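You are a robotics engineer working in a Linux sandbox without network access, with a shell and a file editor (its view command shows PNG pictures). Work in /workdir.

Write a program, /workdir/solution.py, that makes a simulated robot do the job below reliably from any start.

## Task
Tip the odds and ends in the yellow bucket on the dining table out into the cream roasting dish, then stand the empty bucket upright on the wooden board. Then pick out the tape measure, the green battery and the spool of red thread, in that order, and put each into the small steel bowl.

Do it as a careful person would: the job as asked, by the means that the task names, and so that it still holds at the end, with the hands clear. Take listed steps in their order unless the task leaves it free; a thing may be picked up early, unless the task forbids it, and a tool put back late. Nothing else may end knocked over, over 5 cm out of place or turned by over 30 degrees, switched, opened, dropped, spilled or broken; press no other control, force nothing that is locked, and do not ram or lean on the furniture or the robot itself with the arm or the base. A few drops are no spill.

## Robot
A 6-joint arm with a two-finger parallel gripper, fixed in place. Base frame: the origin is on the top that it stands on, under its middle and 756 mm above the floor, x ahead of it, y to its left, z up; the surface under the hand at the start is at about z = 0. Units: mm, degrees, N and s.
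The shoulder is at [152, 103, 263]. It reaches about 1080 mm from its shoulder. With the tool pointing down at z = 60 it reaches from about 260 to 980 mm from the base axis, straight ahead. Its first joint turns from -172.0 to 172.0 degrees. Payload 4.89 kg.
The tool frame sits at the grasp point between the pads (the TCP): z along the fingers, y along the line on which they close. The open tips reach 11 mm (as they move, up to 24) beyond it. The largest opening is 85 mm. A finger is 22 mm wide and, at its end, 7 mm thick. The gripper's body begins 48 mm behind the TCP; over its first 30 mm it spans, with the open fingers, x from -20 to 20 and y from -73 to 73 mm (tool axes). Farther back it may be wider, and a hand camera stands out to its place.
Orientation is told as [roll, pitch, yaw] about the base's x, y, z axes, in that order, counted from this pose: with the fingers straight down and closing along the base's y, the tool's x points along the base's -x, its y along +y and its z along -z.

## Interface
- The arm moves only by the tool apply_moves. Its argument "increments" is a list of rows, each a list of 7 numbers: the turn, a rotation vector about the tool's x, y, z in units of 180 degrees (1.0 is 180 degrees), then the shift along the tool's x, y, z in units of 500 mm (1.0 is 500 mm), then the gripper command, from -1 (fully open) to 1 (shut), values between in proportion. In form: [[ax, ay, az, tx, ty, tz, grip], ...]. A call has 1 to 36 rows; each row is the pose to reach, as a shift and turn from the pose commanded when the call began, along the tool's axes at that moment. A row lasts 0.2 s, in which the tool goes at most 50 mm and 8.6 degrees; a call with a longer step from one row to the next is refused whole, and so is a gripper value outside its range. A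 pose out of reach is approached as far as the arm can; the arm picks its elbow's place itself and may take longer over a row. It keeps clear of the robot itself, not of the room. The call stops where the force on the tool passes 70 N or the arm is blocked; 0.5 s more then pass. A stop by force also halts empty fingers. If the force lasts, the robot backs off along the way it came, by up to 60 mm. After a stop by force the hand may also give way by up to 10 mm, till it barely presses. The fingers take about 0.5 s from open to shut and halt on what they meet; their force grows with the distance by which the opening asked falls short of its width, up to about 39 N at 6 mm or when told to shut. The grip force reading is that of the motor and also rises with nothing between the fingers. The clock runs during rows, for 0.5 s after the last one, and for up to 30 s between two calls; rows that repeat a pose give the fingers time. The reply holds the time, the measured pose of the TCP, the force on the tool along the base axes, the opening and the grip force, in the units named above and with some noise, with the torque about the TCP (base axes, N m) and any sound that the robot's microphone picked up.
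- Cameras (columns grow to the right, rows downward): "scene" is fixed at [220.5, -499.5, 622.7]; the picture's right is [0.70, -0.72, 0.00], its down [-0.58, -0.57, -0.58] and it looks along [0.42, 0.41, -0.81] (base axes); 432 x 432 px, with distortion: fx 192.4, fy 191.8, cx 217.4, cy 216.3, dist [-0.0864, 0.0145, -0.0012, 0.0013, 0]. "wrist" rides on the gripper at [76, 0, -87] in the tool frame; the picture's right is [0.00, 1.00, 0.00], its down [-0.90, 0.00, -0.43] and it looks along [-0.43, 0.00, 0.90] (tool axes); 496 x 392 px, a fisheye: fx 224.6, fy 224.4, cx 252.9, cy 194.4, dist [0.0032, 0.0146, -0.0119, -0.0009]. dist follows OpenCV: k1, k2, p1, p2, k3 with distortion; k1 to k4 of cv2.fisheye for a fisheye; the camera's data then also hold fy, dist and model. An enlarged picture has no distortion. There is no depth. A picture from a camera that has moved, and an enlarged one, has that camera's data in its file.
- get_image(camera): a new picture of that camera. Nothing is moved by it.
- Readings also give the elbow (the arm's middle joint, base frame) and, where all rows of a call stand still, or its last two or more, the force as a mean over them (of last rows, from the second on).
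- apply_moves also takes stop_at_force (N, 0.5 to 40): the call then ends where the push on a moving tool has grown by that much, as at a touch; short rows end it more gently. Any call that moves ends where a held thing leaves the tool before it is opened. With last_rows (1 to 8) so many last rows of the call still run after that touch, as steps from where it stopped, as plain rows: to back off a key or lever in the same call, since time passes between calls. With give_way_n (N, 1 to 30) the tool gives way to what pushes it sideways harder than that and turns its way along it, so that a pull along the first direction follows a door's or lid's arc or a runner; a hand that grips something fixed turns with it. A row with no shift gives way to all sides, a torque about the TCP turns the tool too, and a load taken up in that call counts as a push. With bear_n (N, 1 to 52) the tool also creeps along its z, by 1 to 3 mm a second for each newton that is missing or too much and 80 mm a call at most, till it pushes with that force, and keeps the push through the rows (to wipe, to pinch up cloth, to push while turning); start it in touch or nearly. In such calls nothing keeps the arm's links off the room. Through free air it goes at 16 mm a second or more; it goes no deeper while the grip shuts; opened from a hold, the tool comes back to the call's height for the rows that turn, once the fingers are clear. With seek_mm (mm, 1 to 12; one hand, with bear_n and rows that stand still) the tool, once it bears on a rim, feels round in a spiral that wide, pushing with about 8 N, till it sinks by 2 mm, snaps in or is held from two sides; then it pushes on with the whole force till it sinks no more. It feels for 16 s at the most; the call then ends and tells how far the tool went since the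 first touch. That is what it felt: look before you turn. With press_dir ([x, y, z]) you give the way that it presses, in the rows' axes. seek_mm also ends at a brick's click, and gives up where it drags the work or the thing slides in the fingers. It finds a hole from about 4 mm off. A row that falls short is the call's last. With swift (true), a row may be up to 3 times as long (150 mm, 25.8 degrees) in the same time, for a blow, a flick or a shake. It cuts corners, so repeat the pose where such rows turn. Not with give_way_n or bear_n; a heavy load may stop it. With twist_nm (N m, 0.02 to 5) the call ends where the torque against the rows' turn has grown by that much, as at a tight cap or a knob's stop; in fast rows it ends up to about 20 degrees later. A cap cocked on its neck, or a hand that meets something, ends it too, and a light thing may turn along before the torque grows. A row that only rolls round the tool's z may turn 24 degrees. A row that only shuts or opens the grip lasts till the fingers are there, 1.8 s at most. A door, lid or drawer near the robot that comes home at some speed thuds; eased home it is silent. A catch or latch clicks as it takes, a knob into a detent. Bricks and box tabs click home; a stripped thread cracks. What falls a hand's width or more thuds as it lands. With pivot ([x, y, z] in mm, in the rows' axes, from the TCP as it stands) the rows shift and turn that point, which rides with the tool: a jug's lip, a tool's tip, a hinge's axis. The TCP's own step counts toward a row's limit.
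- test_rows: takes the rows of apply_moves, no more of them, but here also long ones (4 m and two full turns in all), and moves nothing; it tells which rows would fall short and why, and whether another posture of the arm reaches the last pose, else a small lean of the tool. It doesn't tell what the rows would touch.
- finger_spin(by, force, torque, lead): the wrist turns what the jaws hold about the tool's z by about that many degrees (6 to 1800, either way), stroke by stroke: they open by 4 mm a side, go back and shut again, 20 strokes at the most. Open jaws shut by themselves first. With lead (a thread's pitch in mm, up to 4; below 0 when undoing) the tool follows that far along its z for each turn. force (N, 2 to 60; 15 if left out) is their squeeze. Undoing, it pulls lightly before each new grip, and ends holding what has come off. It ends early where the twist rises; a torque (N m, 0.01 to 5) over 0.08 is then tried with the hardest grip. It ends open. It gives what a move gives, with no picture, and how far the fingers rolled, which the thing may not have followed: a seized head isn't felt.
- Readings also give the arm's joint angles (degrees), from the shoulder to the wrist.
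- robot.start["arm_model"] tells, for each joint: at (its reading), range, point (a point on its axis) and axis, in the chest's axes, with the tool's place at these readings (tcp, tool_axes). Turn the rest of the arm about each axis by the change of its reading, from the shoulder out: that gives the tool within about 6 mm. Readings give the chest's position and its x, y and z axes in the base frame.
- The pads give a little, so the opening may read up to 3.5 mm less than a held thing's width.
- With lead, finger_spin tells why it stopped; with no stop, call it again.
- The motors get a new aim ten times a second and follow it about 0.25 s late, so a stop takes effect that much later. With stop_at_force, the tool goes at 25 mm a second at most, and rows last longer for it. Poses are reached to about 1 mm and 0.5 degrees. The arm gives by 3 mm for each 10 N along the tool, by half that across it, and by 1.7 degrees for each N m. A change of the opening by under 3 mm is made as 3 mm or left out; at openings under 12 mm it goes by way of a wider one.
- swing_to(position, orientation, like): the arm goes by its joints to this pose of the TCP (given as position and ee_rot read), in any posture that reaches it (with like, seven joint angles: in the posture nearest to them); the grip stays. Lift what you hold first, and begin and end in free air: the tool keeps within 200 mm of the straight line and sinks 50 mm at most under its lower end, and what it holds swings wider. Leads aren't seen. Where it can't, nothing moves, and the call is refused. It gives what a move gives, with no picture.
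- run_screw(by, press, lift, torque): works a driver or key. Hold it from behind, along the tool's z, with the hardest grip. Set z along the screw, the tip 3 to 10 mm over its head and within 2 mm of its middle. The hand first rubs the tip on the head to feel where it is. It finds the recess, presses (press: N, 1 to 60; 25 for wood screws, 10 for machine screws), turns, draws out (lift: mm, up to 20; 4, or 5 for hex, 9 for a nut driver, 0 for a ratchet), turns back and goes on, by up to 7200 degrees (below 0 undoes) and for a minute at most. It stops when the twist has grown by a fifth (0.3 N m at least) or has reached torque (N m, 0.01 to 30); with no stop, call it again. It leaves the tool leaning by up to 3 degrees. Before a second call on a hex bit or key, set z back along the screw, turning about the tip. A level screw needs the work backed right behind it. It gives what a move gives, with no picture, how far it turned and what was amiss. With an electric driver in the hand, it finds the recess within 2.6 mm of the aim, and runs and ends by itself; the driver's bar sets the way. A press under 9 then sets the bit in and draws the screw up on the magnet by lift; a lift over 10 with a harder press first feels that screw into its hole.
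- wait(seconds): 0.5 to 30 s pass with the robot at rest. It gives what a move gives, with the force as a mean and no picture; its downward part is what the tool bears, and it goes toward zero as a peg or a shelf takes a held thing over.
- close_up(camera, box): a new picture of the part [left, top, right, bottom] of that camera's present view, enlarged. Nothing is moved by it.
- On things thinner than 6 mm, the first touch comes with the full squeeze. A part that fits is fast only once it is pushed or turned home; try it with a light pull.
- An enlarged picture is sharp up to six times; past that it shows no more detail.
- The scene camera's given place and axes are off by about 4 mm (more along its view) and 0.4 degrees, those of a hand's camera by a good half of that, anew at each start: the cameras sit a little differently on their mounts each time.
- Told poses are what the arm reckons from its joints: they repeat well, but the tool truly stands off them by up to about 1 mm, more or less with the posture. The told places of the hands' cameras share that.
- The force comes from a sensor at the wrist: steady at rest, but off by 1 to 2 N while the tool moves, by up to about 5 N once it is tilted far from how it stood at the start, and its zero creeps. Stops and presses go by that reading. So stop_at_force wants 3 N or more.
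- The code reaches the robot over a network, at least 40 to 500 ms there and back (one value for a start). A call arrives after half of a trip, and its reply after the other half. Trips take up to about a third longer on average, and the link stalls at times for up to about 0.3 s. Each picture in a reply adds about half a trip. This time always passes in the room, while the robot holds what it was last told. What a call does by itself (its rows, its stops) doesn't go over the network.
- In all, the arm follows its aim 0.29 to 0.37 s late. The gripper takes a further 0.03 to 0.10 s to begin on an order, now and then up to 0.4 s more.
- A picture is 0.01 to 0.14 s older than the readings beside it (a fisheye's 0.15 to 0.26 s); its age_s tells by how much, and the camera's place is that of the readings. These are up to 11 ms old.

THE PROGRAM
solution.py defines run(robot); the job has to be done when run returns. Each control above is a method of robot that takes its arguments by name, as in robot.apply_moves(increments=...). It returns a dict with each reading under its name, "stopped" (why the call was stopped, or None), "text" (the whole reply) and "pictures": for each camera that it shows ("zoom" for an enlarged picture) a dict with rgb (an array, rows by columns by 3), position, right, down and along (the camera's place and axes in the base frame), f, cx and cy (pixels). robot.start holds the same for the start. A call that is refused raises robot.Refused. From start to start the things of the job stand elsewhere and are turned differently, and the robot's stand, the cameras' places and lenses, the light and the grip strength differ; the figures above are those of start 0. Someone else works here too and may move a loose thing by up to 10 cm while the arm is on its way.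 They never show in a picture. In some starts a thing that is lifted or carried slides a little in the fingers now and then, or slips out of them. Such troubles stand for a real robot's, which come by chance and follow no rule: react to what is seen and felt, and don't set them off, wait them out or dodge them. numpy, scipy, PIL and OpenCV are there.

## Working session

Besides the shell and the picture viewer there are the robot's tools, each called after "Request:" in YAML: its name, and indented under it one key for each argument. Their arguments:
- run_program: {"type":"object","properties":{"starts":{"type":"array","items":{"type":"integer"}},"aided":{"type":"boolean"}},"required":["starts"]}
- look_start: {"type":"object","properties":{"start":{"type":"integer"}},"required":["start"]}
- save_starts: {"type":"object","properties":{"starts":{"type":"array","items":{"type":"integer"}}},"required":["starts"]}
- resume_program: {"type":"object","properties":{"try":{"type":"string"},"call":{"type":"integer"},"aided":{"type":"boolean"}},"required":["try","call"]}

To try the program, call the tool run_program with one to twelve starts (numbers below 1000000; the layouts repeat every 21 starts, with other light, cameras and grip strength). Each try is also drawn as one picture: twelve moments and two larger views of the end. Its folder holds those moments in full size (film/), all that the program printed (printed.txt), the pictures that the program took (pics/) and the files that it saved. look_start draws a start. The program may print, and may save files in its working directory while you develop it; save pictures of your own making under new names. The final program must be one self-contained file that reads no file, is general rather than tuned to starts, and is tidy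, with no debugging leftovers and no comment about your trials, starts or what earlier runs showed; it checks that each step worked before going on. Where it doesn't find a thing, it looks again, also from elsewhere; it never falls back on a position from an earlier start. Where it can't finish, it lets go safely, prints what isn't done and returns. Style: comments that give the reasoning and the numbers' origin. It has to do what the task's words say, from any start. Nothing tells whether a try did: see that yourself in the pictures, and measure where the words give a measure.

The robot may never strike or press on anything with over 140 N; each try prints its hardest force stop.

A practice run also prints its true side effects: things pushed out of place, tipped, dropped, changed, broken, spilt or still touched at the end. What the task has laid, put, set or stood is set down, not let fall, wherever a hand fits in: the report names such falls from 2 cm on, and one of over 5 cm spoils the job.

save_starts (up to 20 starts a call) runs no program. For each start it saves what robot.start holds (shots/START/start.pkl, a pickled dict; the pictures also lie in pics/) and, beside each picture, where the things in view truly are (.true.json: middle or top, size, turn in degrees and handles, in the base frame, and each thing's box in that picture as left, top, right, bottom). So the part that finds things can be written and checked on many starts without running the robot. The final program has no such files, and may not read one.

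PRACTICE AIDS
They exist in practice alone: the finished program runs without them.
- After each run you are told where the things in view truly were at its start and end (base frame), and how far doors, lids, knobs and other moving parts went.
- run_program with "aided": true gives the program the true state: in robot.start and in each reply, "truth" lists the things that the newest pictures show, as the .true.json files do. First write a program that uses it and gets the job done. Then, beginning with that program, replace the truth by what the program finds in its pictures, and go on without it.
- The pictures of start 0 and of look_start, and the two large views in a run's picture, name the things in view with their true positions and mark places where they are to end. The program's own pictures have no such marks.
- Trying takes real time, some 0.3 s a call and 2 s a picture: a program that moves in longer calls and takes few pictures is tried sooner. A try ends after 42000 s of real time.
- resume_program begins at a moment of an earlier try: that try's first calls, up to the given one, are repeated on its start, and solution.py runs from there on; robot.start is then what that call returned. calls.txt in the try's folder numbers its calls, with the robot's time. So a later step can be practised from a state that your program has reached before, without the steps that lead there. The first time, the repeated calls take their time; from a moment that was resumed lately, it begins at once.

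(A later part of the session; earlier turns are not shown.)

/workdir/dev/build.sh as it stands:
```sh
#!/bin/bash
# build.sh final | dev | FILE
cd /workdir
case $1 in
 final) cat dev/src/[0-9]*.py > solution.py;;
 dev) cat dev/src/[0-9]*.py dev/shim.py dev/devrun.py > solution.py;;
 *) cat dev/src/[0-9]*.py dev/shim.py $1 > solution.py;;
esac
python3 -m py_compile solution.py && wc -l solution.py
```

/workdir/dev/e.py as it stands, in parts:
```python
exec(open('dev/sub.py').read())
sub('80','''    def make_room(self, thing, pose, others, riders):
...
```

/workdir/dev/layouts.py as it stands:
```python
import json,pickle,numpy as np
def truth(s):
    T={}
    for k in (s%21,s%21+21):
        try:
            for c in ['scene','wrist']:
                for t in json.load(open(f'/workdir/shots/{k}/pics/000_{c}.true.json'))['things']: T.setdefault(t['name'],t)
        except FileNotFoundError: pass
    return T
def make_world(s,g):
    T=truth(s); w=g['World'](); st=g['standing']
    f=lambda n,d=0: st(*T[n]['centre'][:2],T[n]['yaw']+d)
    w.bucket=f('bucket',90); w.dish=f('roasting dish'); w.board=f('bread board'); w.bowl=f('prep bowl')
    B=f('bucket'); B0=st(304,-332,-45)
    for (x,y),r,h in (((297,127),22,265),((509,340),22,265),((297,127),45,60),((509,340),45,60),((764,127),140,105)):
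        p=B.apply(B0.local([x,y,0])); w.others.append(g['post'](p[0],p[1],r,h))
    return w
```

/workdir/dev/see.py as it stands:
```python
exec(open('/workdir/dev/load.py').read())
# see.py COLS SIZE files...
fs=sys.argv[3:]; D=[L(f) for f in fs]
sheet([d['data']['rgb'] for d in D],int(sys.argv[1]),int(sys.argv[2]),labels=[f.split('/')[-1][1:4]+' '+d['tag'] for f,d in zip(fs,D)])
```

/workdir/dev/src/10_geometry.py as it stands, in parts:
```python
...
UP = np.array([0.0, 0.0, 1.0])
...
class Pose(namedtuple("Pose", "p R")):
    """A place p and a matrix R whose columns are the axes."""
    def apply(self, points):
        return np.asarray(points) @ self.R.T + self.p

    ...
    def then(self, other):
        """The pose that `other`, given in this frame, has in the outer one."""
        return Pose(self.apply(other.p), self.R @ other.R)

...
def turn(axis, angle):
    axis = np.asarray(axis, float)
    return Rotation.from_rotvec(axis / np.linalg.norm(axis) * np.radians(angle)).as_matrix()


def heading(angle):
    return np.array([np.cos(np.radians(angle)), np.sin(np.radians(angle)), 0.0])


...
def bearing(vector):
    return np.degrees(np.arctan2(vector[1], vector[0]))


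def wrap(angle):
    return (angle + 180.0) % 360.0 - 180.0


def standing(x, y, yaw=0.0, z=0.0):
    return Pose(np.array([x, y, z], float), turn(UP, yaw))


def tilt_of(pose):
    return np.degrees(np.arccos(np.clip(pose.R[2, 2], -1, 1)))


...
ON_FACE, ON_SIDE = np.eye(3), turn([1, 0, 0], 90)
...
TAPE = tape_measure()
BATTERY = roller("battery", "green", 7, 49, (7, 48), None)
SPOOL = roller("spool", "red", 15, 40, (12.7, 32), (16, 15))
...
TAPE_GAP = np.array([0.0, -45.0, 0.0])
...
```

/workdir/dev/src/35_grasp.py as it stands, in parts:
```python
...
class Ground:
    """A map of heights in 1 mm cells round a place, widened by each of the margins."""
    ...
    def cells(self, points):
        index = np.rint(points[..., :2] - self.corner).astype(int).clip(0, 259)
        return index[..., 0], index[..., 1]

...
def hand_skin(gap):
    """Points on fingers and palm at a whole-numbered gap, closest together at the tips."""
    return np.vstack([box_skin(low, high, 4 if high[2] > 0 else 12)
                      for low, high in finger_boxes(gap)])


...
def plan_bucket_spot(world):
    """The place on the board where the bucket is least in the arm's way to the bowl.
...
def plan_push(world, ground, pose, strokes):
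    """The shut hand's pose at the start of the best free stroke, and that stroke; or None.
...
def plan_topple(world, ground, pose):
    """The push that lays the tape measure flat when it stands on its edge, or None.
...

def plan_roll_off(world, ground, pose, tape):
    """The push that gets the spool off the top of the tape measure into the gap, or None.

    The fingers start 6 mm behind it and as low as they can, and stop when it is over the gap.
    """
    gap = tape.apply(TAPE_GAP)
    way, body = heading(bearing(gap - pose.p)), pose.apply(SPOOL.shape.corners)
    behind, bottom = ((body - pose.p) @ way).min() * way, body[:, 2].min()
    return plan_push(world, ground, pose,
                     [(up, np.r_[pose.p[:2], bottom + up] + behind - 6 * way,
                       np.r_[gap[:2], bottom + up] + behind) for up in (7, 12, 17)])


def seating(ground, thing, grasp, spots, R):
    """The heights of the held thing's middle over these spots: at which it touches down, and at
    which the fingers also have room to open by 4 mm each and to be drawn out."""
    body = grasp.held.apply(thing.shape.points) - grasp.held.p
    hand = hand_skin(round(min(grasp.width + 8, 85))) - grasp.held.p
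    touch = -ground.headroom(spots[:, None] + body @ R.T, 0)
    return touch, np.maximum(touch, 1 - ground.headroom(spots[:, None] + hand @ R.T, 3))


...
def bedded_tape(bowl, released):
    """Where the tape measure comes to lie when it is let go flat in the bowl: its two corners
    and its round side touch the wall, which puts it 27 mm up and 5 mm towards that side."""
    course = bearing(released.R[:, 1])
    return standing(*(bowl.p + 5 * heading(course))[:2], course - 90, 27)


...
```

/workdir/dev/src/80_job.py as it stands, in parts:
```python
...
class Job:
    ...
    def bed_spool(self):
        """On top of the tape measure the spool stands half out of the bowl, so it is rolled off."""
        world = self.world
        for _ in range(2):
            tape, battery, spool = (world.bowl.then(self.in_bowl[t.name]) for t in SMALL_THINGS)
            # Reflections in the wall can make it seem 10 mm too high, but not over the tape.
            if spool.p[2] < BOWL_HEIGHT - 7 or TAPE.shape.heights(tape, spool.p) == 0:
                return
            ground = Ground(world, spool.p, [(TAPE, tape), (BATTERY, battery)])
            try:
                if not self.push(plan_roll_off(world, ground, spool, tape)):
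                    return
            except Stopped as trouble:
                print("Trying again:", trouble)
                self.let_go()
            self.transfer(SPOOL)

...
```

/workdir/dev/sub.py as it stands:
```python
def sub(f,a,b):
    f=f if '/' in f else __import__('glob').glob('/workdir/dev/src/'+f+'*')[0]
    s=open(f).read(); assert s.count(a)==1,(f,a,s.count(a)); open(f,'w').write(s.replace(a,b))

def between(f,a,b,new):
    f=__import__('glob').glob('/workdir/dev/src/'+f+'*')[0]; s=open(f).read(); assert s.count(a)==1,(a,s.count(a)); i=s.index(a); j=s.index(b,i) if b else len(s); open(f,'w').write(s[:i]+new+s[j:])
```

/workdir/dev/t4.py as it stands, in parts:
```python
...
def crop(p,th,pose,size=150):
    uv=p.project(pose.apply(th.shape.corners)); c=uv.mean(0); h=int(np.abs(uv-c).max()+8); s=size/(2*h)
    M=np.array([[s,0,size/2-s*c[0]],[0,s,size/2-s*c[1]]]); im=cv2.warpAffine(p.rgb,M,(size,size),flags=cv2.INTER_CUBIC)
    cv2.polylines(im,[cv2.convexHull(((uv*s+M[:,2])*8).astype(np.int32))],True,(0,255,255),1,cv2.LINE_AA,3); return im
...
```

View /workdir/dev/m.png

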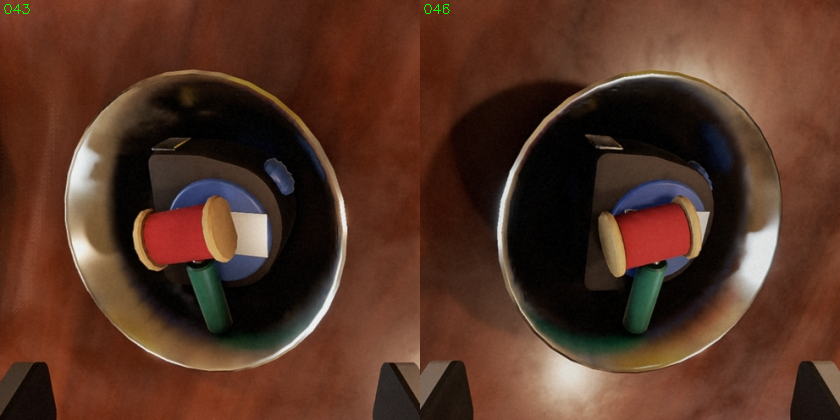

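```bash
cd /workdir && python3 - <<'E'
exec(open('dev/sub.py').read())
between('35','def plan_roll_off(','def seating(','''def plan_roll_off(world, ground, pose, gap):
    """The push that gets the spool off the top of the tape measure to the bowl's wall, or None.

    It goes to the gap if it can, else as near to that as is free. The fingers start 6 mm behind
    it, as low as they can, and stop with its middle 40 mm out, where it just meets the wall.
    """
    body, strokes = pose.apply(SPOOL.shape.corners), []
    bottom = body[:, 2].min()
    for aside in range(-150, 181, 30):
        goal = world.bowl.p + 40 * heading(bearing(gap - world.bowl.p) + aside)
        way = heading(bearing(goal - pose.p))
        behind = ((body - pose.p) @ way).min() * way
        if ground.widened[8][ground.cells(goal)] < bottom + 3:
            strokes += [(up + 0.3 * abs(aside), np.r_[pose.p[:2], bottom + up] + behind - 6 * way,
                         np.r_[goal[:2], bottom + up] + behind) for up in (7, 12, 17)]
    return plan_push(world, ground, pose, strokes)


''')
sub('80','plan_roll_off(world, ground, spool, tape))','plan_roll_off(world, ground, spool, tape.apply(TAPE_GAP)))')
E
awk 'length>100' dev/src/*.py
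cat > dev/t10.py <<'E'
exec(open('/workdir/dev/load.py').read())
exec(open('/workdir/dev/layouts.py').read())
import multiprocessing as mp
def one(s):
    rng=np.random.default_rng(s); w=make_world(s,globals()); w.bucket=standing(*w.board.apply(plan_bucket_spot(w))[:2],0,16)
    o=[]; t=time.time()
    for k in range(4):
        tp=bedded_tape(w.bowl,standing(0,0,rng.uniform(0,360))); a=tp.yaw+90+rng.uniform(-100,100)
        b=Pose(w.bowl.p+40*heading(a)+UP*rng.choice([29,48]),turn(UP,a)@ON_SIDE)
        sp=Pose(tp.apply([rng.uniform(-20,20),rng.uniform(-28,10),31+rng.uniform(-2,3)]),turn(UP,tp.yaw+rng.choice([0,90,90,40]))@ON_SIDE)
        p=plan_roll_off(w,Ground(w,sp.p,[(TAPE,tp),(BATTERY,b)]),sp,tp.apply(TAPE_GAP))
        if not p: o.append('NONE'); continue
        T,st=p; tip=T.apply(hand_skin(0))[:,2].min()
        end=sp.p+st*(1-6/np.linalg.norm(st))
        o.append('lean%2.0f tip%2.0f len%2.0f aside%4.0f'%(180-tilt_of(T),tip,np.linalg.norm(st),wrap(bearing(end-w.bowl.p)-tp.yaw+90)))
    for k in range(6):
        R=turn(UP,rng.uniform(0,360))@TAPE.rests[rng.integers(1,5)]; z=5-(TAPE.shape.corners@R[2]).min()
        pose=w.dish.then(Pose(np.array([rng.uniform(-66,66),rng.uniform(-116,116),z]),R)); p=plan_topple(w,Ground(w,pose.p,[]),pose)
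        o.append('N' if not p else 'T')
    return '%2d '%s+' | '.join(o[:4])+' '+''.join(o[4:])+' %.0fs'%(time.time()-t)
with mp.Pool(2) as pool: print('\n'.join(pool.map(one,range(21))))
E
OMP_NUM_THREADS=1 python3 dev/t10.py; dev/build.sh dev/resume2.py
```

```text
 0 lean 0 tip63 len58 aside   0 | lean10 tip48 len49 aside  30 | lean10 tip51 len51 aside -30 | lean 0 tip51 len43 aside -30 NTTTTT 5s
 1 lean20 tip60 len40 aside  -0 | lean32 tip61 len55 aside  -0 | NONE | NONE TTTTTT 3s
 2 lean20 tip57 len49 aside   0 | lean 0 tip49 len45 aside  -0 | lean 0 tip61 len60 aside   0 | lean 0 tip52 len57 aside  -0 TTTTTT 6s
 3 lean 0 tip50 len27 aside  -0 | lean 0 tip56 len41 aside   0 | lean 0 tip51 len29 aside  30 | lean10 tip60 len40 aside   0 TTTTTT 5s
 4 lean10 tip60 len49 aside   0 | lean10 tip60 len57 aside -30 | lean 0 tip63 len60 aside  -0 | lean 0 tip49 len43 aside  30 TTTTTT 5s
 5 lean 0 tip50 len27 aside  -0 | lean 0 tip49 len42 aside  30 | lean 0 tip50 len41 aside   0 | lean10 tip58 len57 aside   0 TTTTTT 5s
 6 lean 0 tip61 len61 aside   0 | lean10 tip52 len30 aside   0 | lean 0 tip49 len28 aside  -0 | lean10 tip50 len34 aside  -0 TTTTTT 4s
 7 lean10 tip57 len36 aside   0 | lean 0 tip49 len35 aside   0 | lean 0 tip57 len61 aside   0 | lean10 tip48 len42 aside -30 TTTTTT 5s
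 8 lean10 tip50 len51 aside  30 | lean 0 tip49 len32 aside   0 | lean 0 tip51 len33 aside  -0 | lean 0 tip49 len40 aside   0 TTTTTT 6s
 9 lean 0 tip58 len52 aside   0 | lean 0 tip48 len42 aside   0 | lean 0 tip52 len37 aside   0 | lean 0 tip63 len62 aside   0 TTTTTT 5s
10 lean10 tip54 len45 aside  -0 | lean20 tip60 len58 aside   0 | lean10 tip52 len34 aside   0 | lean20 tip58 len38 aside  -0 TTTTTT 3s
11 lean32 tip53 len23 aside -30 | lean32 tip51 len37 aside  -0 | lean32 tip61 len50 aside  -0 | lean20 tip60 len46 aside  -0 TTTTTT 3s
12 lean10 tip49 len39 aside   0 | lean 0 tip51 len28 aside   0 | lean 0 tip53 len41 aside   0 | lean 0 tip62 len61 aside   0 TTTTTT 6s
13 lean10 tip53 len28 aside  -0 | lean10 tip57 len40 aside   0 | lean20 tip54 len43 aside   0 | lean32 tip61 len61 aside  -0 TTTTTT 4s
14 lean20 tip56 len50 aside  -0 | lean20 tip53 len51 aside   0 | lean10 tip51 len32 aside   0 | lean20 tip60 len47 aside   0 TTTTTT 5s
15 lean20 tip49 len39 aside -30 | lean20 tip62 len56 aside   0 | lean10 tip59 len41 aside   0 | lean10 tip58 len44 aside  -0 TTTTTT 4s
16 lean 0 tip58 len47 aside   0 | lean 0 tip51 len33 aside   0 | lean 0 tip49 len33 aside  60 | lean 0 tip55 len45 aside   0 TTTTTT 5s
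17 lean10 tip50 len32 aside   0 | lean10 tip51 len27 aside -30 | lean10 tip61 len49 aside   0 | lean10 tip50 len45 aside  -0 TTTTTT 4s
18 lean10 tip61 len55 aside -30 | lean10 tip57 len39 aside   0 | lean10 tip61 len55 aside   0 | lean 0 tip58 len53 aside   0 TTTTTT 4s
19 lean10 tip57 len40 aside   0 | lean10 tip60 len61 aside  -0 | lean10 tip55 len40 aside  -0 | lean10 tip50 len47 aside -30 TTTTTT 6s
20 lean10 tip58 len39 aside   0 | lean10 tip49 len47 aside  -0 | lean10 tip53 len49 aside  30 | lean10 tip49 len44 aside  -0 TTTTTT 5s
2359 solution.py
```

Request:
resume_program:
  try: "030_start5007"
  call: 196
  aided: true

```text
start 5007: the program ran to its end; ended at 519 s after 61 calls; force stops 0; side effects: none; picture: runs/033_start5007/film.png
truly, at the start (base frame, mm): bucket middle [304.0, -332.0, 133.0], turned -45.0 degrees; roasting dish middle [663.0, -522.0, 30.0], turned -31.0 degrees; bread board middle [523.0, -71.0, 8.0], turned 45.0 degrees; tape measure middle [332.0, -304.0, 37.0], turned -45.0 degrees; prep bowl middle [900.0, -243.0, 30.0], turned 113.0 degrees; battery middle [255.0, -325.0, 11.0], turned -45.0 degrees; spool of thread middle [304.0, -389.0, 24.0], turned -45.0 degrees
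truly, at the end (base frame, mm): bucket middle [518.0, -65.0, 149.0], turned 70.0 degrees; roasting dish middle [662.0, -522.0, 30.0], turned -31.0 degrees; bread board middle [523.0, -71.0, 8.0], turned 45.0 degrees; tape measure middle [895.0, -242.0, 28.0], turned -133.0 degrees; prep bowl middle [900.0, -243.0, 30.0], turned 113.0 degrees; battery middle [901.0, -200.0, 29.0], turned -99.0 degrees; spool of thread middle [928.0, -276.0, 43.0], turned 70.0 degrees; bucket handle middle [643.0, -110.0, 254.0], turned to 93.0 degrees (shut 93.0, open -93.0); orange middle [805.0, 77.0, 38.0]; orange middle [733.0, 103.0, 34.0]; fruit bowl middle [764.0, 128.0, 31.0], turned -45.0 degrees
truly, parts that move: bucket handle turns from 93 (shut) to -93 (open) degrees: 93 at the start, 93 to 93 on the way, 93 at the end
Done.
```

Request:
resume_program:
  try: "020_start3001"
  call: 182
  aided: true

```text
start 3001: the program ran to its end; ended at 460 s after 61 calls; force stops 0; side effects: none; picture: runs/034_start3001/film.png
truly, at the start (base frame, mm): bucket middle [304.0, -332.0, 133.0], turned -45.0 degrees; roasting dish middle [587.0, -587.0, 30.0], turned -45.0 degrees; bread board middle [523.0, -71.0, 8.0], turned 45.0 degrees; tape measure middle [332.0, -304.0, 37.0], turned -45.0 degrees; prep bowl middle [752.0, -289.0, 30.0], turned -99.0 degrees; battery middle [255.0, -325.0, 11.0], turned -45.0 degrees; spool of thread middle [304.0, -389.0, 24.0], turned -45.0 degrees; bucket handle middle [210.0, -426.0, 238.0], turned to 93.0 degrees (shut 93.0, open -93.0)
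truly, at the end (base frame, mm): bucket middle [516.0, -62.0, 149.0], turned 74.0 degrees; roasting dish middle [587.0, -587.0, 30.0], turned -45.0 degrees; bread board middle [523.0, -71.0, 8.0], turned 45.0 degrees; tape measure middle [753.0, -286.0, 28.0], turned 155.0 degrees; prep bowl middle [754.0, -293.0, 30.0], turned -98.0 degrees; battery middle [787.0, -302.0, 44.0], turned 71.0 degrees; spool of thread middle [771.0, -269.0, 56.0], turned -40.0 degrees; bucket handle middle [643.0, -98.0, 254.0], turned to 93.0 degrees (shut 93.0, open -93.0); orange middle [805.0, 77.0, 38.0]
truly, parts that move: bucket handle turns from 93 (shut) to -93 (open) degrees: 93 at the start, 93 to 93 on the way, 93 at the end
Done.
```

Request:
resume_program:
  try: "028_start3009"
  call: 269
  aided: true

```text
start 3009: the program ran to its end; ended at 577 s after 44 calls; force stops 0; side effects: none; picture: runs/035_start3009/film.png
truly, at the start (base frame, mm): bucket middle [304.0, -262.0, 133.0], turned -45.0 degrees; roasting dish middle [644.0, -467.0, 30.0], turned 72.0 degrees; bread board middle [523.0, 0.0, 8.0], turned 45.0 degrees; tape measure middle [332.0, -233.0, 37.0], turned -45.0 degrees; prep bowl middle [890.0, -257.0, 30.0], turned -145.0 degrees; battery middle [255.0, -254.0, 11.0], turned -45.0 degrees; spool of thread middle [304.0, -318.0, 24.0], turned -45.0 degrees; table candle middle [297.0, 198.0, 185.0], turned -45.0 degrees
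truly, at the end (base frame, mm): bucket middle [524.0, -9.0, 149.0], turned -49.0 degrees; roasting dish middle [644.0, -467.0, 30.0], turned 72.0 degrees; bread board middle [523.0, 0.0, 8.0], turned 45.0 degrees; tape measure middle [888.0, -259.0, 27.0], turned -17.0 degrees; prep bowl middle [890.0, -255.0, 30.0], turned -144.0 degrees; battery middle [849.0, -240.0, 32.0], turned -174.0 degrees; spool of thread middle [858.0, -245.0, 59.0], turned -2.0 degrees; orange middle [805.0, 147.0, 38.0]
truly, parts that move: bucket handle turns from 93 (shut) to -93 (open) degrees: 93 at the start, 72.5 to 93 on the way, 93 at the end
Done.
```

```bash
cd /workdir && for r in 033_start5007 034_start3001 035_start3009; do echo == $r; grep -n ">> locate \['spool\|!!\|push" runs/$r/log.txt | cut -c1-170; done; python3 dev/see.py 3 400 $(for r in 033_start5007 034_start3001 035_start3009; do ls runs/$r/*.pkl | tail -1; done)
```

```text
== 033_start5007
40:  >> locate ['spool [915, -255, 61] yaw -30 tilt 97 err [0, 0, 0]', 'tape measure [888, -236, 47] yaw 104 tilt 104 err [-7, 6, 19]', 'battery [897, -196, 41] yaw 79 ti
41:46 t 496.1 follow<go<push<g<bed_spool<g rows 16 p [891.9, -232.2, 145.0] F [0.3, 0.2, 0.4] gap 0.0 24.7
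42:48 t 500.4 feel<push<g<bed_spool<g rows 16 p [892.6, -231.4, 74.9] F [-0.3, 0.5, 0.0] gap 0.0 24.8
43:50 t 502.8 feel<push<g<bed_spool<g rows 7 p [911.2, -251.3, 74.9] F [-0.2, 0.7, 0.3] gap 0.0 25.2
44:52 t 505.5 follow<shift<push<g<bed_spool<g rows 8 p [911.6, -251.2, 145.5] F [0.0, 0.1, -0.5] gap 0.0 25.1
45:  >> push True cpu 0.2
56:  >> locate ['spool [930, -276, 45] yaw 128 tilt 112 err [2, 0, 2]', 'tape measure [896, -239, 27] yaw -44 tilt 0 err [1, 3, -1]', 'battery [899, -198, 32] yaw 73 tilt
== 034_start3001
40:  >> locate ['spool [753, -293, 58] yaw -14 tilt 94 err [1, 2, -1]', 'tape measure [730, -272, 47] yaw 55 tilt 119 err [-23, 14, 19]', 'battery [781, -299, 47] yaw 95 
41:46 t 438.5 follow<go<push<g<bed_spool<g rows 9 p [742.0, -333.7, 155.6] F [-0.1, 0.9, -0.4] gap 0.0 25.9
42:48 t 442.8 feel<push<g<bed_spool<g rows 16 p [741.6, -333.6, 84.6] F [-0.6, 0.7, -0.3] gap 0.0 25.8
43:50 t 446.4 feel<push<g<bed_spool<g rows 11 p [746.7, -286.6, 85.2] F [0.1, 1.0, -1.3] gap 0.0 25.5
44:52 t 449.2 follow<shift<push<g<bed_spool<g rows 8 p [746.6, -286.4, 154.4] F [0.1, -0.3, -1.2] gap 0.0 25.8
45:  >> push True cpu 0.1
56:  >> locate ['spool [772, -266, 55] yaw 116 tilt 99 err [1, 3, -1]', 'tape measure [755, -286, 27] yaw -108 tilt 0 err [2, 0, -1]', 'battery [785, -298, 45] yaw 114 ti
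57:  >> push False cpu 0.0
== 035_start3009
40:  >> locate ['spool [857, -246, 59] yaw -18 tilt 96 err [-1, -1, 0]', 'tape measure [890, -264, 27] yaw 53 tilt 0 err [2, -5, 0]', 'battery [852, -227, 36] yaw -27 til
41:  >> push False cpu 0.0
```

View /workdir/dev/m.png

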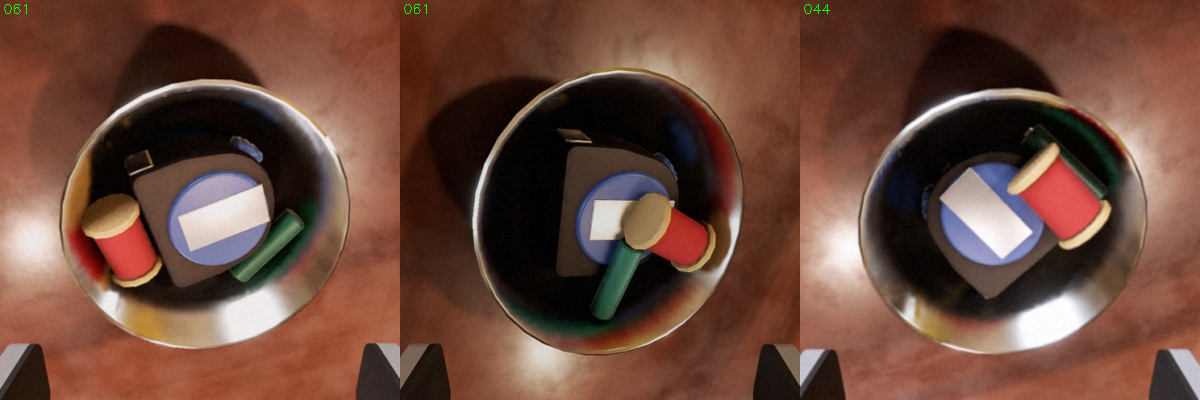

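```bash
cd /workdir && dev/build.sh dev/resume.py; grep -n "topple\|look_at_bucket" runs/020_start3002/log.txt runs/019_start104/log.txt | cut -c1-150 | head -20
```

```text
2335 solution.py
runs/020_start3002/log.txt:16:24 t 38.2 follow<aim<look_at_bucket<g<see_to_bucket rows 19 p [372.3, -328.1, 487.8] F [-1.0, -0.7, -1.6] gap 85.1 0.1
runs/020_start3002/log.txt:17:25 get_image  look_at_bucket<g<see_to_bucket
runs/020_start3002/log.txt:18:  >> look_at_bucket ('bucket [341, -297, 0] yaw 42 tilt 0 err [1, 0]', 1416) cpu 0.3
runs/020_start3002/log.txt:45:63 t 121.7 follow<aim<look_at_bucket<g<see_to_bucket rows 11 p [605.0, -39.1, 504.3] F [-0.7, -0.3, -1.6] gap 55.1 0.1
runs/020_start3002/log.txt:46:64 get_image  look_at_bucket<g<see_to_bucket
runs/020_start3002/log.txt:47:  >> look_at_bucket ('bucket [558, -37, 16] yaw 42 tilt 0 err [2, 0]', 0) cpu 0.3
runs/020_start3002/log.txt:59:75 t 144.3 follow<go<topple<g<transfer rows 11 p [594.1, -377.7, 159.9] F [-1.1, 0.3, -0.6] gap 0.0 26.3
runs/020_start3002/log.txt:60:77 t 148.1 feel<topple<g<transfer rows 15 p [593.9, -377.7, 89.8] F [-0.3, -0.1, -0.9] gap 0.0 25.8
runs/020_start3002/log.txt:61:79 t 151.6 feel<topple<g<transfer rows 14 p [639.4, -421.0, 90.1] F [-0.9, 0.6, -0.5] gap 0.0 26.0
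runs/020_start3002/log.txt:62:81 t 154.0 follow<shift<topple<g<transfer rows 8 p [638.9, -421.2, 160.6] F [-0.9, 0.8, -0.6] gap 0.0 26.2
runs/020_start3002/log.txt:63:  >> topple True cpu 0.4
runs/020_start3002/log.txt:218:226 t 428.6 follow<aim<look_at_bucket<g<see_to_bucket rows 21 p [603.6, -40.1, 504.4] F [0.1, 0.7, -1.4] gap 85.1 0.1
runs/020_start3002/log.txt:219:227 get_image  look_at_bucket<g<see_to_bucket
runs/020_start3002/log.txt:220:  >> look_at_bucket ('bucket [558, -37, 16] yaw 45 tilt 0 err [2, 0]', 0) cpu 0.3
runs/019_start104/log.txt:16:24 t 39.4 follow<aim<look_at_bucket<g<see_to_bucket rows 19 p [364.6, -335.3, 488.1] F [0.0, 0.0, -0.9] gap 85.1 0.0
runs/019_start104/log.txt:17:25 get_image  look_at_bucket<g<see_to_bucket
runs/019_start104/log.txt:18:  >> look_at_bucket ('bucket [339, -297, 0] yaw 45 tilt 0 err [-1, 0]', 1388) cpu 0.2
runs/019_start104/log.txt:43:59 t 111.0 follow<aim<look_at_bucket<g<see_to_bucket rows 11 p [598.9, -41.3, 505.5] F [-0.1, 0.5, -0.3] gap 55.3 0.1
runs/019_start104/log.txt:44:60 get_image  look_at_bucket<g<see_to_bucket
runs/019_start104/log.txt:45:  >> look_at_bucket ('bucket [556, -34, 16] yaw 99 tilt 0 err [-1, 0]', 0) cpu 0.2
```

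Request:
resume_program:
  try: "020_start3002"
  call: 64
  aided: true

```text
start 3002: the program ran to its end; ended at 376 s after 148 calls; force stops 0; side effects: none; picture: runs/036_start3002/film.png
truly, at the start (base frame, mm): bucket middle [340.0, -297.0, 133.0], turned -45.0 degrees; roasting dish middle [638.0, -476.0, 30.0], turned 51.0 degrees; bread board middle [559.0, -35.0, 8.0], turned 45.0 degrees; tape measure middle [368.0, -269.0, 37.0], turned -45.0 degrees; prep bowl middle [931.0, -309.0, 30.0], turned 116.0 degrees; battery middle [290.0, -289.0, 11.0], turned -45.0 degrees; spool of thread middle [340.0, -353.0, 24.0], turned -45.0 degrees; bucket handle middle [246.0, -391.0, 238.0], turned to 93.0 degrees (shut 93.0, open -93.0)
truly, at the end (base frame, mm): bucket middle [556.0, -37.0, 149.0], turned -48.0 degrees; roasting dish middle [638.0, -476.0, 30.0], turned 51.0 degrees; bread board middle [559.0, -35.0, 8.0], turned 45.0 degrees; tape measure middle [931.0, -311.0, 27.0], turned -45.0 degrees; prep bowl middle [932.0, -307.0, 30.0], turned 118.0 degrees; battery middle [896.0, -288.0, 26.0], turned -49.0 degrees; spool of thread middle [960.0, -277.0, 49.0], turned 46.0 degrees
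truly, parts that move: bucket handle turns from 93 (shut) to -93 (open) degrees: 93 at the start, 70.5 to 93 on the way, 93 at the end
Done.
```

Request:
resume_program:
  try: "019_start104"
  call: 60
  aided: true

```text
start 104: the program ran to its end; ended at 389 s after 154 calls; force stops 0; side effects: none; picture: runs/037_start104/film.png
truly, at the start (base frame, mm): bucket middle [340.0, -297.0, 133.0], turned -45.0 degrees; roasting dish middle [638.0, -476.0, 30.0], turned 51.0 degrees; bread board middle [559.0, -35.0, 8.0], turned 45.0 degrees; tape measure middle [368.0, -269.0, 37.0], turned -45.0 degrees; prep bowl middle [931.0, -309.0, 30.0], turned 116.0 degrees; battery middle [290.0, -289.0, 11.0], turned -45.0 degrees; spool of thread middle [340.0, -353.0, 24.0], turned -45.0 degrees; bucket handle middle [246.0, -391.0, 238.0], turned to 93.0 degrees (shut 93.0, open -93.0)
truly, at the end (base frame, mm): bucket middle [557.0, -34.0, 149.0], turned 12.0 degrees; roasting dish middle [638.0, -476.0, 30.0], turned 51.0 degrees; bread board middle [559.0, -35.0, 8.0], turned 45.0 degrees; tape measure middle [927.0, -304.0, 26.0], turned 41.0 degrees; prep bowl middle [930.0, -307.0, 30.0], turned 116.0 degrees; battery middle [898.0, -319.0, 48.0], turned 68.0 degrees; spool of thread middle [960.0, -337.0, 42.0], turned 139.0 degrees; bucket handle middle [586.0, -164.0, 254.0], turned to 93.0 degrees (shut 93.0, open -93.0)
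truly, parts that move: bucket handle turns from 93 (shut) to -93 (open) degrees: 93 at the start, 60.4 to 93 on the way, 93 at the end
Done.
```

```bash
cd /workdir && for r in 036_start3002 037_start104; do echo == $r; grep -n ">> locate \['tape\|!!\|>> push\|feel<push" runs/$r/log.txt | cut -c1-130; done; dev/build.sh final; grep -n "def bed_spool" -A22 solution.py; grep -c "truth\|_Spy" solution.py
```

```text
== 036_start3002
26:  >> locate ['tape measure [618, -401, 40] yaw 91 tilt 90 err [0, -1, 1]', 'battery [634, -460, 12] yaw 28 tilt 90 err [2, -1, 
28:36 t 180.0 feel<push<g<transfer rows 15 p [593.7, -376.7, 90.1] F [-0.6, -0.2, 0.0] gap 0.0 26.4
29:38 t 183.7 feel<push<g<transfer rows 14 p [638.3, -421.7, 89.9] F [-1.1, 0.4, -0.6] gap 0.0 26.7
31:  >> push True cpu 0.1
42:  >> locate ['tape measure [656, -434, 21] yaw 106 tilt 0 err [1, 1, 0]', 'battery [579, -501, 12] yaw 32 tilt 90 err [0, -1, 0
70:  >> locate ['tape measure [934, -313, 27] yaw 129 tilt 0 err [3, -2, 0]'] cpu 5.8
== 037_start104
26:  >> locate ['tape measure [749, -462, 40] yaw 9 tilt 90 err [-1, 1, 1]', 'spool [719, -541, 20] yaw 71 tilt 90 err [0, 0, 0]']
28:36 t 170.7 feel<push<g<transfer rows 16 p [770.4, -432.9, 90.2] F [0.6, 0.2, -0.4] gap 0.0 28.7
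29:38 t 174.3 feel<push<g<transfer rows 14 p [734.3, -483.1, 89.9] F [0.5, 0.6, -0.3] gap 0.0 28.4
31:  >> push True cpu 0.1
42:  >> locate ['tape measure [711, -524, 21] yaw 52 tilt 0 err [0, -1, 0]', 'battery [607, -506, 12] yaw 54 tilt 90 err [-1, 0, 0
71:  >> locate ['tape measure [927, -305, 34] yaw -136 tilt 164 err [-1, -1, 8]'] cpu 5.2
2248 solution.py
2208:    def bed_spool(self):
2209-        """On top of the tape measure the spool stands half out of the bowl, so it is rolled off."""
2210-        world = self.world
2211-        for _ in range(2):
2212-            tape, battery, spool = (world.bowl.then(self.in_bowl[t.name]) for t in SMALL_THINGS)
2213-            # Reflections in the wall can make it seem 10 mm too high, but not over the tape.
2214-            if spool.p[2] < BOWL_HEIGHT - 7 or TAPE.shape.heights(tape, spool.p) == 0:
2215-                return
2216-            ground = Ground(world, spool.p, [(TAPE, tape), (BATTERY, battery)])
2217-            try:
2218-                if not self.push(plan_roll_off(world, ground, spool, tape.apply(TAPE_GAP))):
2219-                    return
2220-            except Stopped as trouble:
2221-                print("Trying again:", trouble)
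2222-                self.let_go()
2223-            self.transfer(SPOOL)
2224-
2225-    def check_bowl(self):
2226-        """Setting one thing down may have hidden an earlier one, or else knocked it out."""
2227-        for thing in [t for t in SMALL_THINGS if t.name not in self.last_seen]:
2228-            self.transfer(thing)
2229-
2230-
0
```

Request:
run_program:
  starts: [5011,5012,5013,5014,5015,5016,5017,5018,5019,5020,5021]
  aided: false

```text
start 5011: the program ran to its end; ended at 355 s after 177 calls; force stops 0; side effects: none; picture: runs/038_start5011/film.png
truly, at the start (base frame, mm): bucket middle [304.0, -332.0, 133.0], turned -45.0 degrees; roasting dish middle [643.0, -371.0, 30.0], turned -44.0 degrees; bread board middle [523.0, -71.0, 8.0], turned 45.0 degrees; tape measure middle [332.0, -304.0, 37.0], turned -45.0 degrees; prep bowl middle [969.0, -202.0, 30.0], turned -132.0 degrees; battery middle [255.0, -325.0, 11.0], turned -45.0 degrees; spool of thread middle [304.0, -389.0, 24.0], turned -45.0 degrees; bucket handle middle [210.0, -426.0, 238.0], turned to 93.0 degrees (shut 93.0, open -93.0); table candle middle [297.0, 127.0, 185.0], turned -45.0 degrees
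truly, at the end (base frame, mm): bucket middle [528.0, -70.0, 149.0], turned 75.0 degrees; roasting dish middle [643.0, -371.0, 30.0], turned -44.0 degrees; bread board middle [523.0, -71.0, 8.0], turned 45.0 degrees; tape measure middle [964.0, -200.0, 26.0], turned -103.0 degrees; prep bowl middle [969.0, -202.0, 30.0], turned -133.0 degrees; battery middle [925.0, -186.0, 40.0], turned -18.0 degrees; spool of thread middle [1009.0, -211.0, 43.0], turned -6.0 degrees; bucket handle middle [656.0, -105.0, 254.0], turned to 93.0 degrees (shut 93.0, open -93.0)
truly, parts that move: bucket handle turns from 93 (shut) to -93 (open) degrees: 93 at the start, 73.3 to 93 on the way, 93 at the end
Done.

start 5012: the program ran to its end; ended at 396 s after 197 calls; force stops 0; side effects: none; picture: runs/038_start5012/film.png
truly, at the start (base frame, mm): bucket middle [304.0, -262.0, 133.0], turned -45.0 degrees; roasting dish middle [636.0, -478.0, 30.0], turned -152.0 degrees; bread board middle [523.0, 0.0, 8.0], turned 45.0 degrees; tape measure middle [332.0, -233.0, 37.0], turned -45.0 degrees; prep bowl middle [973.0, -126.0, 30.0], turned -68.0 degrees; battery middle [255.0, -254.0, 11.0], turned -45.0 degrees; spool of thread middle [304.0, -318.0, 24.0], turned -45.0 degrees; bucket handle middle [210.0, -355.0, 238.0], turned to 93.0 degrees (shut 93.0, open -93.0)
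truly, at the end (base frame, mm): bucket middle [515.0, -2.0, 149.0], turned -54.0 degrees; roasting dish middle [635.0, -479.0, 30.0], turned -152.0 degrees; bread board middle [523.0, 0.0, 8.0], turned 45.0 degrees; tape measure middle [967.0, -128.0, 28.0], turned -94.0 degrees; prep bowl middle [972.0, -126.0, 30.0], turned -68.0 degrees; battery middle [976.0, -85.0, 28.0], turned -48.0 degrees; spool of thread middle [1013.0, -133.0, 45.0], turned 164.0 degrees; bucket handle middle [408.0, -80.0, 254.0], turned to 93.0 degrees (shut 93.0, open -93.0)
truly, parts that move: bucket handle turns from 93 (shut) to -93 (open) degrees: 93 at the start, 69.4 to 93 on the way, 93 at the end
Done.

start 5013: the program ran to its end; ended at 475 s after 241 calls; force stops 0; side effects: none; picture: runs/038_start5013/film.png
truly, at the start (base frame, mm): bucket middle [304.0, -262.0, 133.0], turned -45.0 degrees; roasting dish middle [680.0, -486.0, 30.0], turned 124.0 degrees; bread board middle [523.0, 0.0, 8.0], turned 45.0 degrees; tape measure middle [332.0, -233.0, 37.0], turned -45.0 degrees; prep bowl middle [994.0, -136.0, 30.0], turned -33.0 degrees; battery middle [255.0, -254.0, 11.0], turned -45.0 degrees; spool of thread middle [304.0, -318.0, 24.0], turned -45.0 degrees; orange middle [733.0, 174.0, 34.0]; table candle middle [297.0, 198.0, 185.0], turned -45.0 degrees; orange middle [717.0, 238.0, 35.0]; orange middle [805.0, 147.0, 38.0]; table candle middle [509.0, 410.0, 185.0], turned -45.0 degrees; fruit bowl middle [764.0, 198.0, 31.0], turned -45.0 degrees; orange middle [806.0, 257.0, 37.0]
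truly, at the end (base frame, mm): bucket middle [518.0, -2.0, 149.0], turned -46.0 degrees; roasting dish middle [680.0, -486.0, 30.0], turned 124.0 degrees; bread board middle [523.0, 0.0, 8.0], turned 45.0 degrees; tape measure middle [990.0, -134.0, 26.0], turned -104.0 degrees; prep bowl middle [994.0, -136.0, 30.0], turned -34.0 degrees; battery middle [947.0, -130.0, 39.0], turned -4.0 degrees; spool of thread middle [1006.0, -98.0, 56.0], turned 141.0 degrees; bucket handle middle [422.0, -93.0, 254.0], turned to 93.0 degrees (shut 93.0, open -93.0)
truly, parts that move: bucket handle turns from 93 (shut) to -93 (open) degrees: 93 at the start, 73.4 to 93 on the way, 93 at the end
Done.

start 5014: the program ran to its end; ended at 338 s after 175 calls; force stops 0; side effects: none; picture: runs/038_start5014/film.png
truly, at the start (base frame, mm): bucket middle [339.0, -297.0, 133.0], turned -45.0 degrees; roasting dish middle [690.0, -580.0, 30.0], turned -135.0 degrees; bread board middle [559.0, -35.0, 8.0], turned 45.0 degrees; tape measure middle [368.0, -269.0, 37.0], turned -45.0 degrees; prep bowl middle [818.0, -412.0, 30.0], turned -63.0 degrees; battery middle [290.0, -290.0, 11.0], turned -45.0 degrees; spool of thread middle [339.0, -354.0, 24.0], turned -45.0 degrees; bucket handle middle [246.0, -391.0, 238.0], turned to 93.0 degrees (shut 93.0, open -93.0)
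truly, at the end (base frame, mm): bucket middle [570.0, -39.0, 149.0], turned 32.0 degrees; roasting dish middle [690.0, -580.0, 30.0], turned -135.0 degrees; bread board middle [559.0, -35.0, 8.0], turned 45.0 degrees; tape measure middle [819.0, -411.0, 27.0], turned 151.0 degrees; prep bowl middle [817.0, -415.0, 30.0], turned -62.0 degrees; battery middle [851.0, -386.0, 35.0], turned -8.0 degrees; spool of thread middle [798.0, -453.0, 42.0], turned 61.0 degrees; bucket handle middle [640.0, -151.0, 254.0], turned to 93.0 degrees (shut 93.0, open -93.0)
truly, parts that move: bucket handle turns from 93 (shut) to -93 (open) degrees: 93 at the start, 65.6 to 93 on the way, 93 at the end
Done.

start 5015: the program ran to its end; ended at 348 s after 184 calls; force stops 0; side effects: none; picture: runs/038_start5015/film.png
truly, at the start (base frame, mm): bucket middle [340.0, -297.0, 133.0], turned -45.0 degrees; roasting dish middle [700.0, -522.0, 30.0], turned 58.0 degrees; bread board middle [559.0, -35.0, 8.0], turned 45.0 degrees; tape measure middle [368.0, -269.0, 37.0], turned -45.0 degrees; prep bowl middle [934.0, -278.0, 30.0], turned 61.0 degrees; battery middle [290.0, -289.0, 11.0], turned -45.0 degrees; spool of thread middle [340.0, -353.0, 24.0], turned -45.0 degrees; table candle middle [332.0, 163.0, 185.0], turned -45.0 degrees; table candle middle [544.0, 375.0, 185.0], turned -45.0 degrees; candlestick middle [332.0, 163.0, 65.0], turned -45.0 degrees; orange middle [768.0, 138.0, 34.0]; orange middle [752.0, 203.0, 35.0]; candlestick middle [544.0, 375.0, 65.0], turned -45.0 degrees
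truly, at the end (base frame, mm): bucket middle [565.0, -39.0, 149.0], turned 31.0 degrees; roasting dish middle [700.0, -522.0, 30.0], turned 58.0 degrees; bread board middle [559.0, -35.0, 8.0], turned 45.0 degrees; tape measure middle [932.0, -282.0, 28.0], turned -49.0 degrees; prep bowl middle [932.0, -277.0, 30.0], turned 58.0 degrees; battery middle [895.0, -262.0, 27.0], turned -25.0 degrees; spool of thread middle [960.0, -245.0, 49.0], turned -36.0 degrees; bucket handle middle [634.0, -153.0, 254.0], turned to 93.0 degrees (shut 93.0, open -93.0)
truly, parts that move: bucket handle turns from 93 (shut) to -93 (open) degrees: 93 at the start, 65.8 to 93 on the way, 93 at the end
Done.

start 5016: the program ran to its end; ended at 390 s after 198 calls; force stops 0; side effects: none; picture: runs/038_start5016/film.png
truly, at the start (base frame, mm): bucket middle [339.0, -297.0, 133.0], turned -45.0 degrees; roasting dish middle [672.0, -467.0, 30.0], turned 67.0 degrees; bread board middle [559.0, -35.0, 8.0], turned 45.0 degrees; tape measure middle [368.0, -269.0, 37.0], turned -45.0 degrees; prep bowl middle [928.0, -119.0, 30.0], turned 136.0 degrees; battery middle [290.0, -290.0, 11.0], turned -45.0 degrees; spool of thread middle [339.0, -354.0, 24.0], turned -45.0 degrees; bucket handle middle [246.0, -391.0, 238.0], turned to 93.0 degrees (shut 93.0, open -93.0)
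truly, at the end (base frame, mm): bucket middle [566.0, -46.0, 149.0], turned 12.0 degrees; roasting dish middle [672.0, -467.0, 30.0], turned 67.0 degrees; bread board middle [559.0, -35.0, 8.0], turned 45.0 degrees; tape measure middle [927.0, -119.0, 27.0], turned -64.0 degrees; prep bowl middle [932.0, -120.0, 30.0], turned 135.0 degrees; battery middle [951.0, -156.0, 28.0], turned 145.0 degrees; spool of thread middle [891.0, -133.0, 52.0], turned -164.0 degrees; bucket handle middle [593.0, -176.0, 254.0], turned to 93.0 degrees (shut 93.0, open -93.0)
truly, parts that move: bucket handle turns from 93 (shut) to -93 (open) degrees: 93 at the start, 69.5 to 93 on the way, 93 at the end
Done.

start 5017: the program ran to its end; ended at 438 s after 196 calls; force stops 0; side effects: none; picture: runs/038_start5017/film.png
truly, at the start (base frame, mm): bucket middle [304.0, -332.0, 133.0], turned -45.0 degrees; roasting dish middle [587.0, -587.0, 30.0], turned -45.0 degrees; bread board middle [523.0, -71.0, 8.0], turned 45.0 degrees; tape measure middle [332.0, -304.0, 37.0], turned -45.0 degrees; prep bowl middle [752.0, -289.0, 30.0], turned -99.0 degrees; battery middle [255.0, -325.0, 11.0], turned -45.0 degrees; spool of thread middle [304.0, -389.0, 24.0], turned -45.0 degrees; table candle middle [297.0, 127.0, 185.0], turned -45.0 degrees; table candle middle [509.0, 340.0, 185.0], turned -45.0 degrees; orange middle [733.0, 103.0, 34.0]; orange middle [717.0, 167.0, 35.0]
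truly, at the end (base frame, mm): bucket middle [530.0, -71.0, 149.0], turned 63.0 degrees; roasting dish middle [587.0, -587.0, 30.0], turned -45.0 degrees; bread board middle [523.0, -71.0, 8.0], turned 45.0 degrees; tape measure middle [756.0, -283.0, 27.0], turned -52.0 degrees; prep bowl middle [753.0, -288.0, 30.0], turned -101.0 degrees; battery middle [781.0, -261.0, 45.0], turned 59.0 degrees; spool of thread middle [721.0, -313.0, 44.0], turned 4.0 degrees; bucket handle middle [649.0, -130.0, 254.0], turned to 93.0 degrees (shut 93.0, open -93.0)
truly, parts that move: bucket handle turns from 93 (shut) to -93 (open) degrees: 93 at the start, 67 to 93 on the way, 93 at the end
Done.

start 5018: the program ran to its end; ended at 427 s after 198 calls; force stops 0; side effects: none; picture: runs/038_start5018/film.png
truly, at the start (base frame, mm): bucket middle [340.0, -297.0, 133.0], turned -45.0 degrees; roasting dish middle [638.0, -476.0, 30.0], turned 51.0 degrees; bread board middle [559.0, -35.0, 8.0], turned 45.0 degrees; tape measure middle [368.0, -269.0, 37.0], turned -45.0 degrees; prep bowl middle [931.0, -309.0, 30.0], turned 116.0 degrees; battery middle [290.0, -289.0, 11.0], turned -45.0 degrees; spool of thread middle [340.0, -353.0, 24.0], turned -45.0 degrees
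truly, at the end (base frame, mm): bucket middle [558.0, -36.0, 149.0], turned -46.0 degrees; roasting dish middle [638.0, -476.0, 30.0], turned 51.0 degrees; bread board middle [559.0, -35.0, 8.0], turned 45.0 degrees; tape measure middle [926.0, -316.0, 27.0], turned 129.0 degrees; prep bowl middle [928.0, -311.0, 30.0], turned 118.0 degrees; battery middle [887.0, -300.0, 29.0], turned 160.0 degrees; spool of thread middle [962.0, -288.0, 44.0], turned -145.0 degrees; bucket handle middle [461.0, -128.0, 254.0], turned to 93.0 degrees (shut 93.0, open -93.0)
truly, parts that move: bucket handle turns from 93 (shut) to -93 (open) degrees: 93 at the start, 69.7 to 93 on the way, 93 at the end
Done.

start 5019: the program ran to its end; ended at 335 s after 177 calls; force stops 0; side effects: none; picture: runs/038_start5019/film.png
truly, at the start (base frame, mm): bucket middle [304.0, -332.0, 133.0], turned -45.0 degrees; roasting dish middle [642.0, -495.0, 30.0], turned 29.0 degrees; bread board middle [523.0, -71.0, 8.0], turned 45.0 degrees; tape measure middle [332.0, -304.0, 37.0], turned -45.0 degrees; prep bowl middle [893.0, -134.0, 30.0], turned 13.0 degrees; battery middle [255.0, -325.0, 11.0], turned -45.0 degrees; spool of thread middle [304.0, -389.0, 24.0], turned -45.0 degrees; bucket handle middle [210.0, -426.0, 238.0], turned to 93.0 degrees (shut 93.0, open -93.0)
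truly, at the end (base frame, mm): bucket middle [529.0, -75.0, 149.0], turned 32.0 degrees; roasting dish middle [642.0, -495.0, 30.0], turned 29.0 degrees; bread board middle [523.0, -71.0, 8.0], turned 45.0 degrees; tape measure middle [893.0, -137.0, 27.0], turned -13.0 degrees; prep bowl middle [894.0, -133.0, 30.0], turned 14.0 degrees; battery middle [852.0, -131.0, 29.0], turned 178.0 degrees; spool of thread middle [898.0, -95.0, 54.0], turned 96.0 degrees; bucket handle middle [600.0, -188.0, 254.0], turned to 93.0 degrees (shut 93.0, open -93.0)
truly, parts that move: bucket handle turns from 93 (shut) to -93 (open) degrees: 93 at the start, 68.6 to 93 on the way, 93 at the end
Done.

start 5020: the program ran to its end; ended at 347 s after 184 calls; force stops 0; side effects: none; picture: runs/038_start5020/film.png
truly, at the start (base frame, mm): bucket middle [340.0, -297.0, 133.0], turned -45.0 degrees; roasting dish middle [706.0, -469.0, 30.0], turned -134.0 degrees; bread board middle [559.0, -35.0, 8.0], turned 45.0 degrees; tape measure middle [368.0, -269.0, 37.0], turned -45.0 degrees; prep bowl middle [1030.0, -232.0, 30.0], turned 114.0 degrees; battery middle [290.0, -289.0, 11.0], turned -45.0 degrees; spool of thread middle [340.0, -353.0, 24.0], turned -45.0 degrees; bucket handle middle [246.0, -391.0, 238.0], turned to 93.0 degrees (shut 93.0, open -93.0); table candle middle [332.0, 163.0, 185.0], turned -45.0 degrees
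truly, at the end (base frame, mm): bucket middle [571.0, -36.0, 149.0], turned 27.0 degrees; roasting dish middle [706.0, -469.0, 30.0], turned -134.0 degrees; bread board middle [559.0, -35.0, 8.0], turned 45.0 degrees; tape measure middle [1034.0, -230.0, 29.0], turned 23.0 degrees; prep bowl middle [1030.0, -234.0, 30.0], turned 114.0 degrees; battery middle [998.0, -232.0, 44.0], turned -125.0 degrees; spool of thread middle [1023.0, -274.0, 56.0], turned 68.0 degrees; bucket handle middle [632.0, -154.0, 254.0], turned to 93.0 degrees (shut 93.0, open -93.0)
truly, parts that move: bucket handle turns from 93 (shut) to -93 (open) degrees: 93 at the start, 66.8 to 93 on the way, 93 at the end
Done.

start 5021: the program ran to its end; ended at 349 s after 183 calls; force stops 0; side effects: none; picture: runs/038_start5021/film.png
truly, at the start (base frame, mm): bucket middle [269.0, -297.0, 133.0], turned -45.0 degrees; roasting dish middle [552.0, -551.0, 30.0], turned -45.0 degrees; bread board middle [488.0, -35.0, 8.0], turned 45.0 degrees; tape measure middle [297.0, -269.0, 37.0], turned -45.0 degrees; prep bowl middle [766.0, -187.0, 30.0], turned -111.0 degrees; battery middle [220.0, -289.0, 11.0], turned -45.0 degrees; spool of thread middle [269.0, -353.0, 24.0], turned -45.0 degrees; bucket handle middle [175.0, -391.0, 238.0], turned to 93.0 degrees (shut 93.0, open -93.0)
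truly, at the end (base frame, mm): bucket middle [479.0, -42.0, 149.0], turned -15.0 degrees; roasting dish middle [552.0, -551.0, 30.0], turned -45.0 degrees; bread board middle [488.0, -35.0, 8.0], turned 45.0 degrees; tape measure middle [771.0, -192.0, 27.0], turned 46.0 degrees; prep bowl middle [768.0, -188.0, 30.0], turned -109.0 degrees; battery middle [755.0, -231.0, 36.0], turned -110.0 degrees; spool of thread middle [738.0, -160.0, 45.0], turned -38.0 degrees; bucket handle middle [444.0, -170.0, 254.0], turned to 93.0 degrees (shut 93.0, open -93.0)
truly, parts that move: bucket handle turns from 93 (shut) to -93 (open) degrees: 93 at the start, 65.8 to 93 on the way, 93 at the end
Done.
```

```bash
cd /workdir && cmp solution.py runs/038_start5021/solution.py && echo "same file as run 038"; python3 - <<'E'
import glob
from PIL import Image, ImageDraw
M=Image.new('RGB',(210*6,210*4))
for k,s in enumerate(range(5011,5022)):
    d=f'runs/038_start{s}/'
    a=Image.open(sorted(glob.glob(d+'film/*.png'))[-1]).convert('RGB'); w,h=a.size
    a=a.crop((int(w*.25),int(h*.2),w,int(h*.95))).resize((210,210))
    b=Image.open(sorted(glob.glob(d+'pics/*zoom*.png'))[-1]).convert('RGB').resize((210,210))
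    ImageDraw.Draw(a).text((4,4),str(s),fill='yellow')
    M.paste(a,(420*(k%3),210*(k//3))); M.paste(b,(420*(k%3)+210,210*(k//3)))
M.save('dev/ends038.png')
E
```

```text
same file as run 038
```

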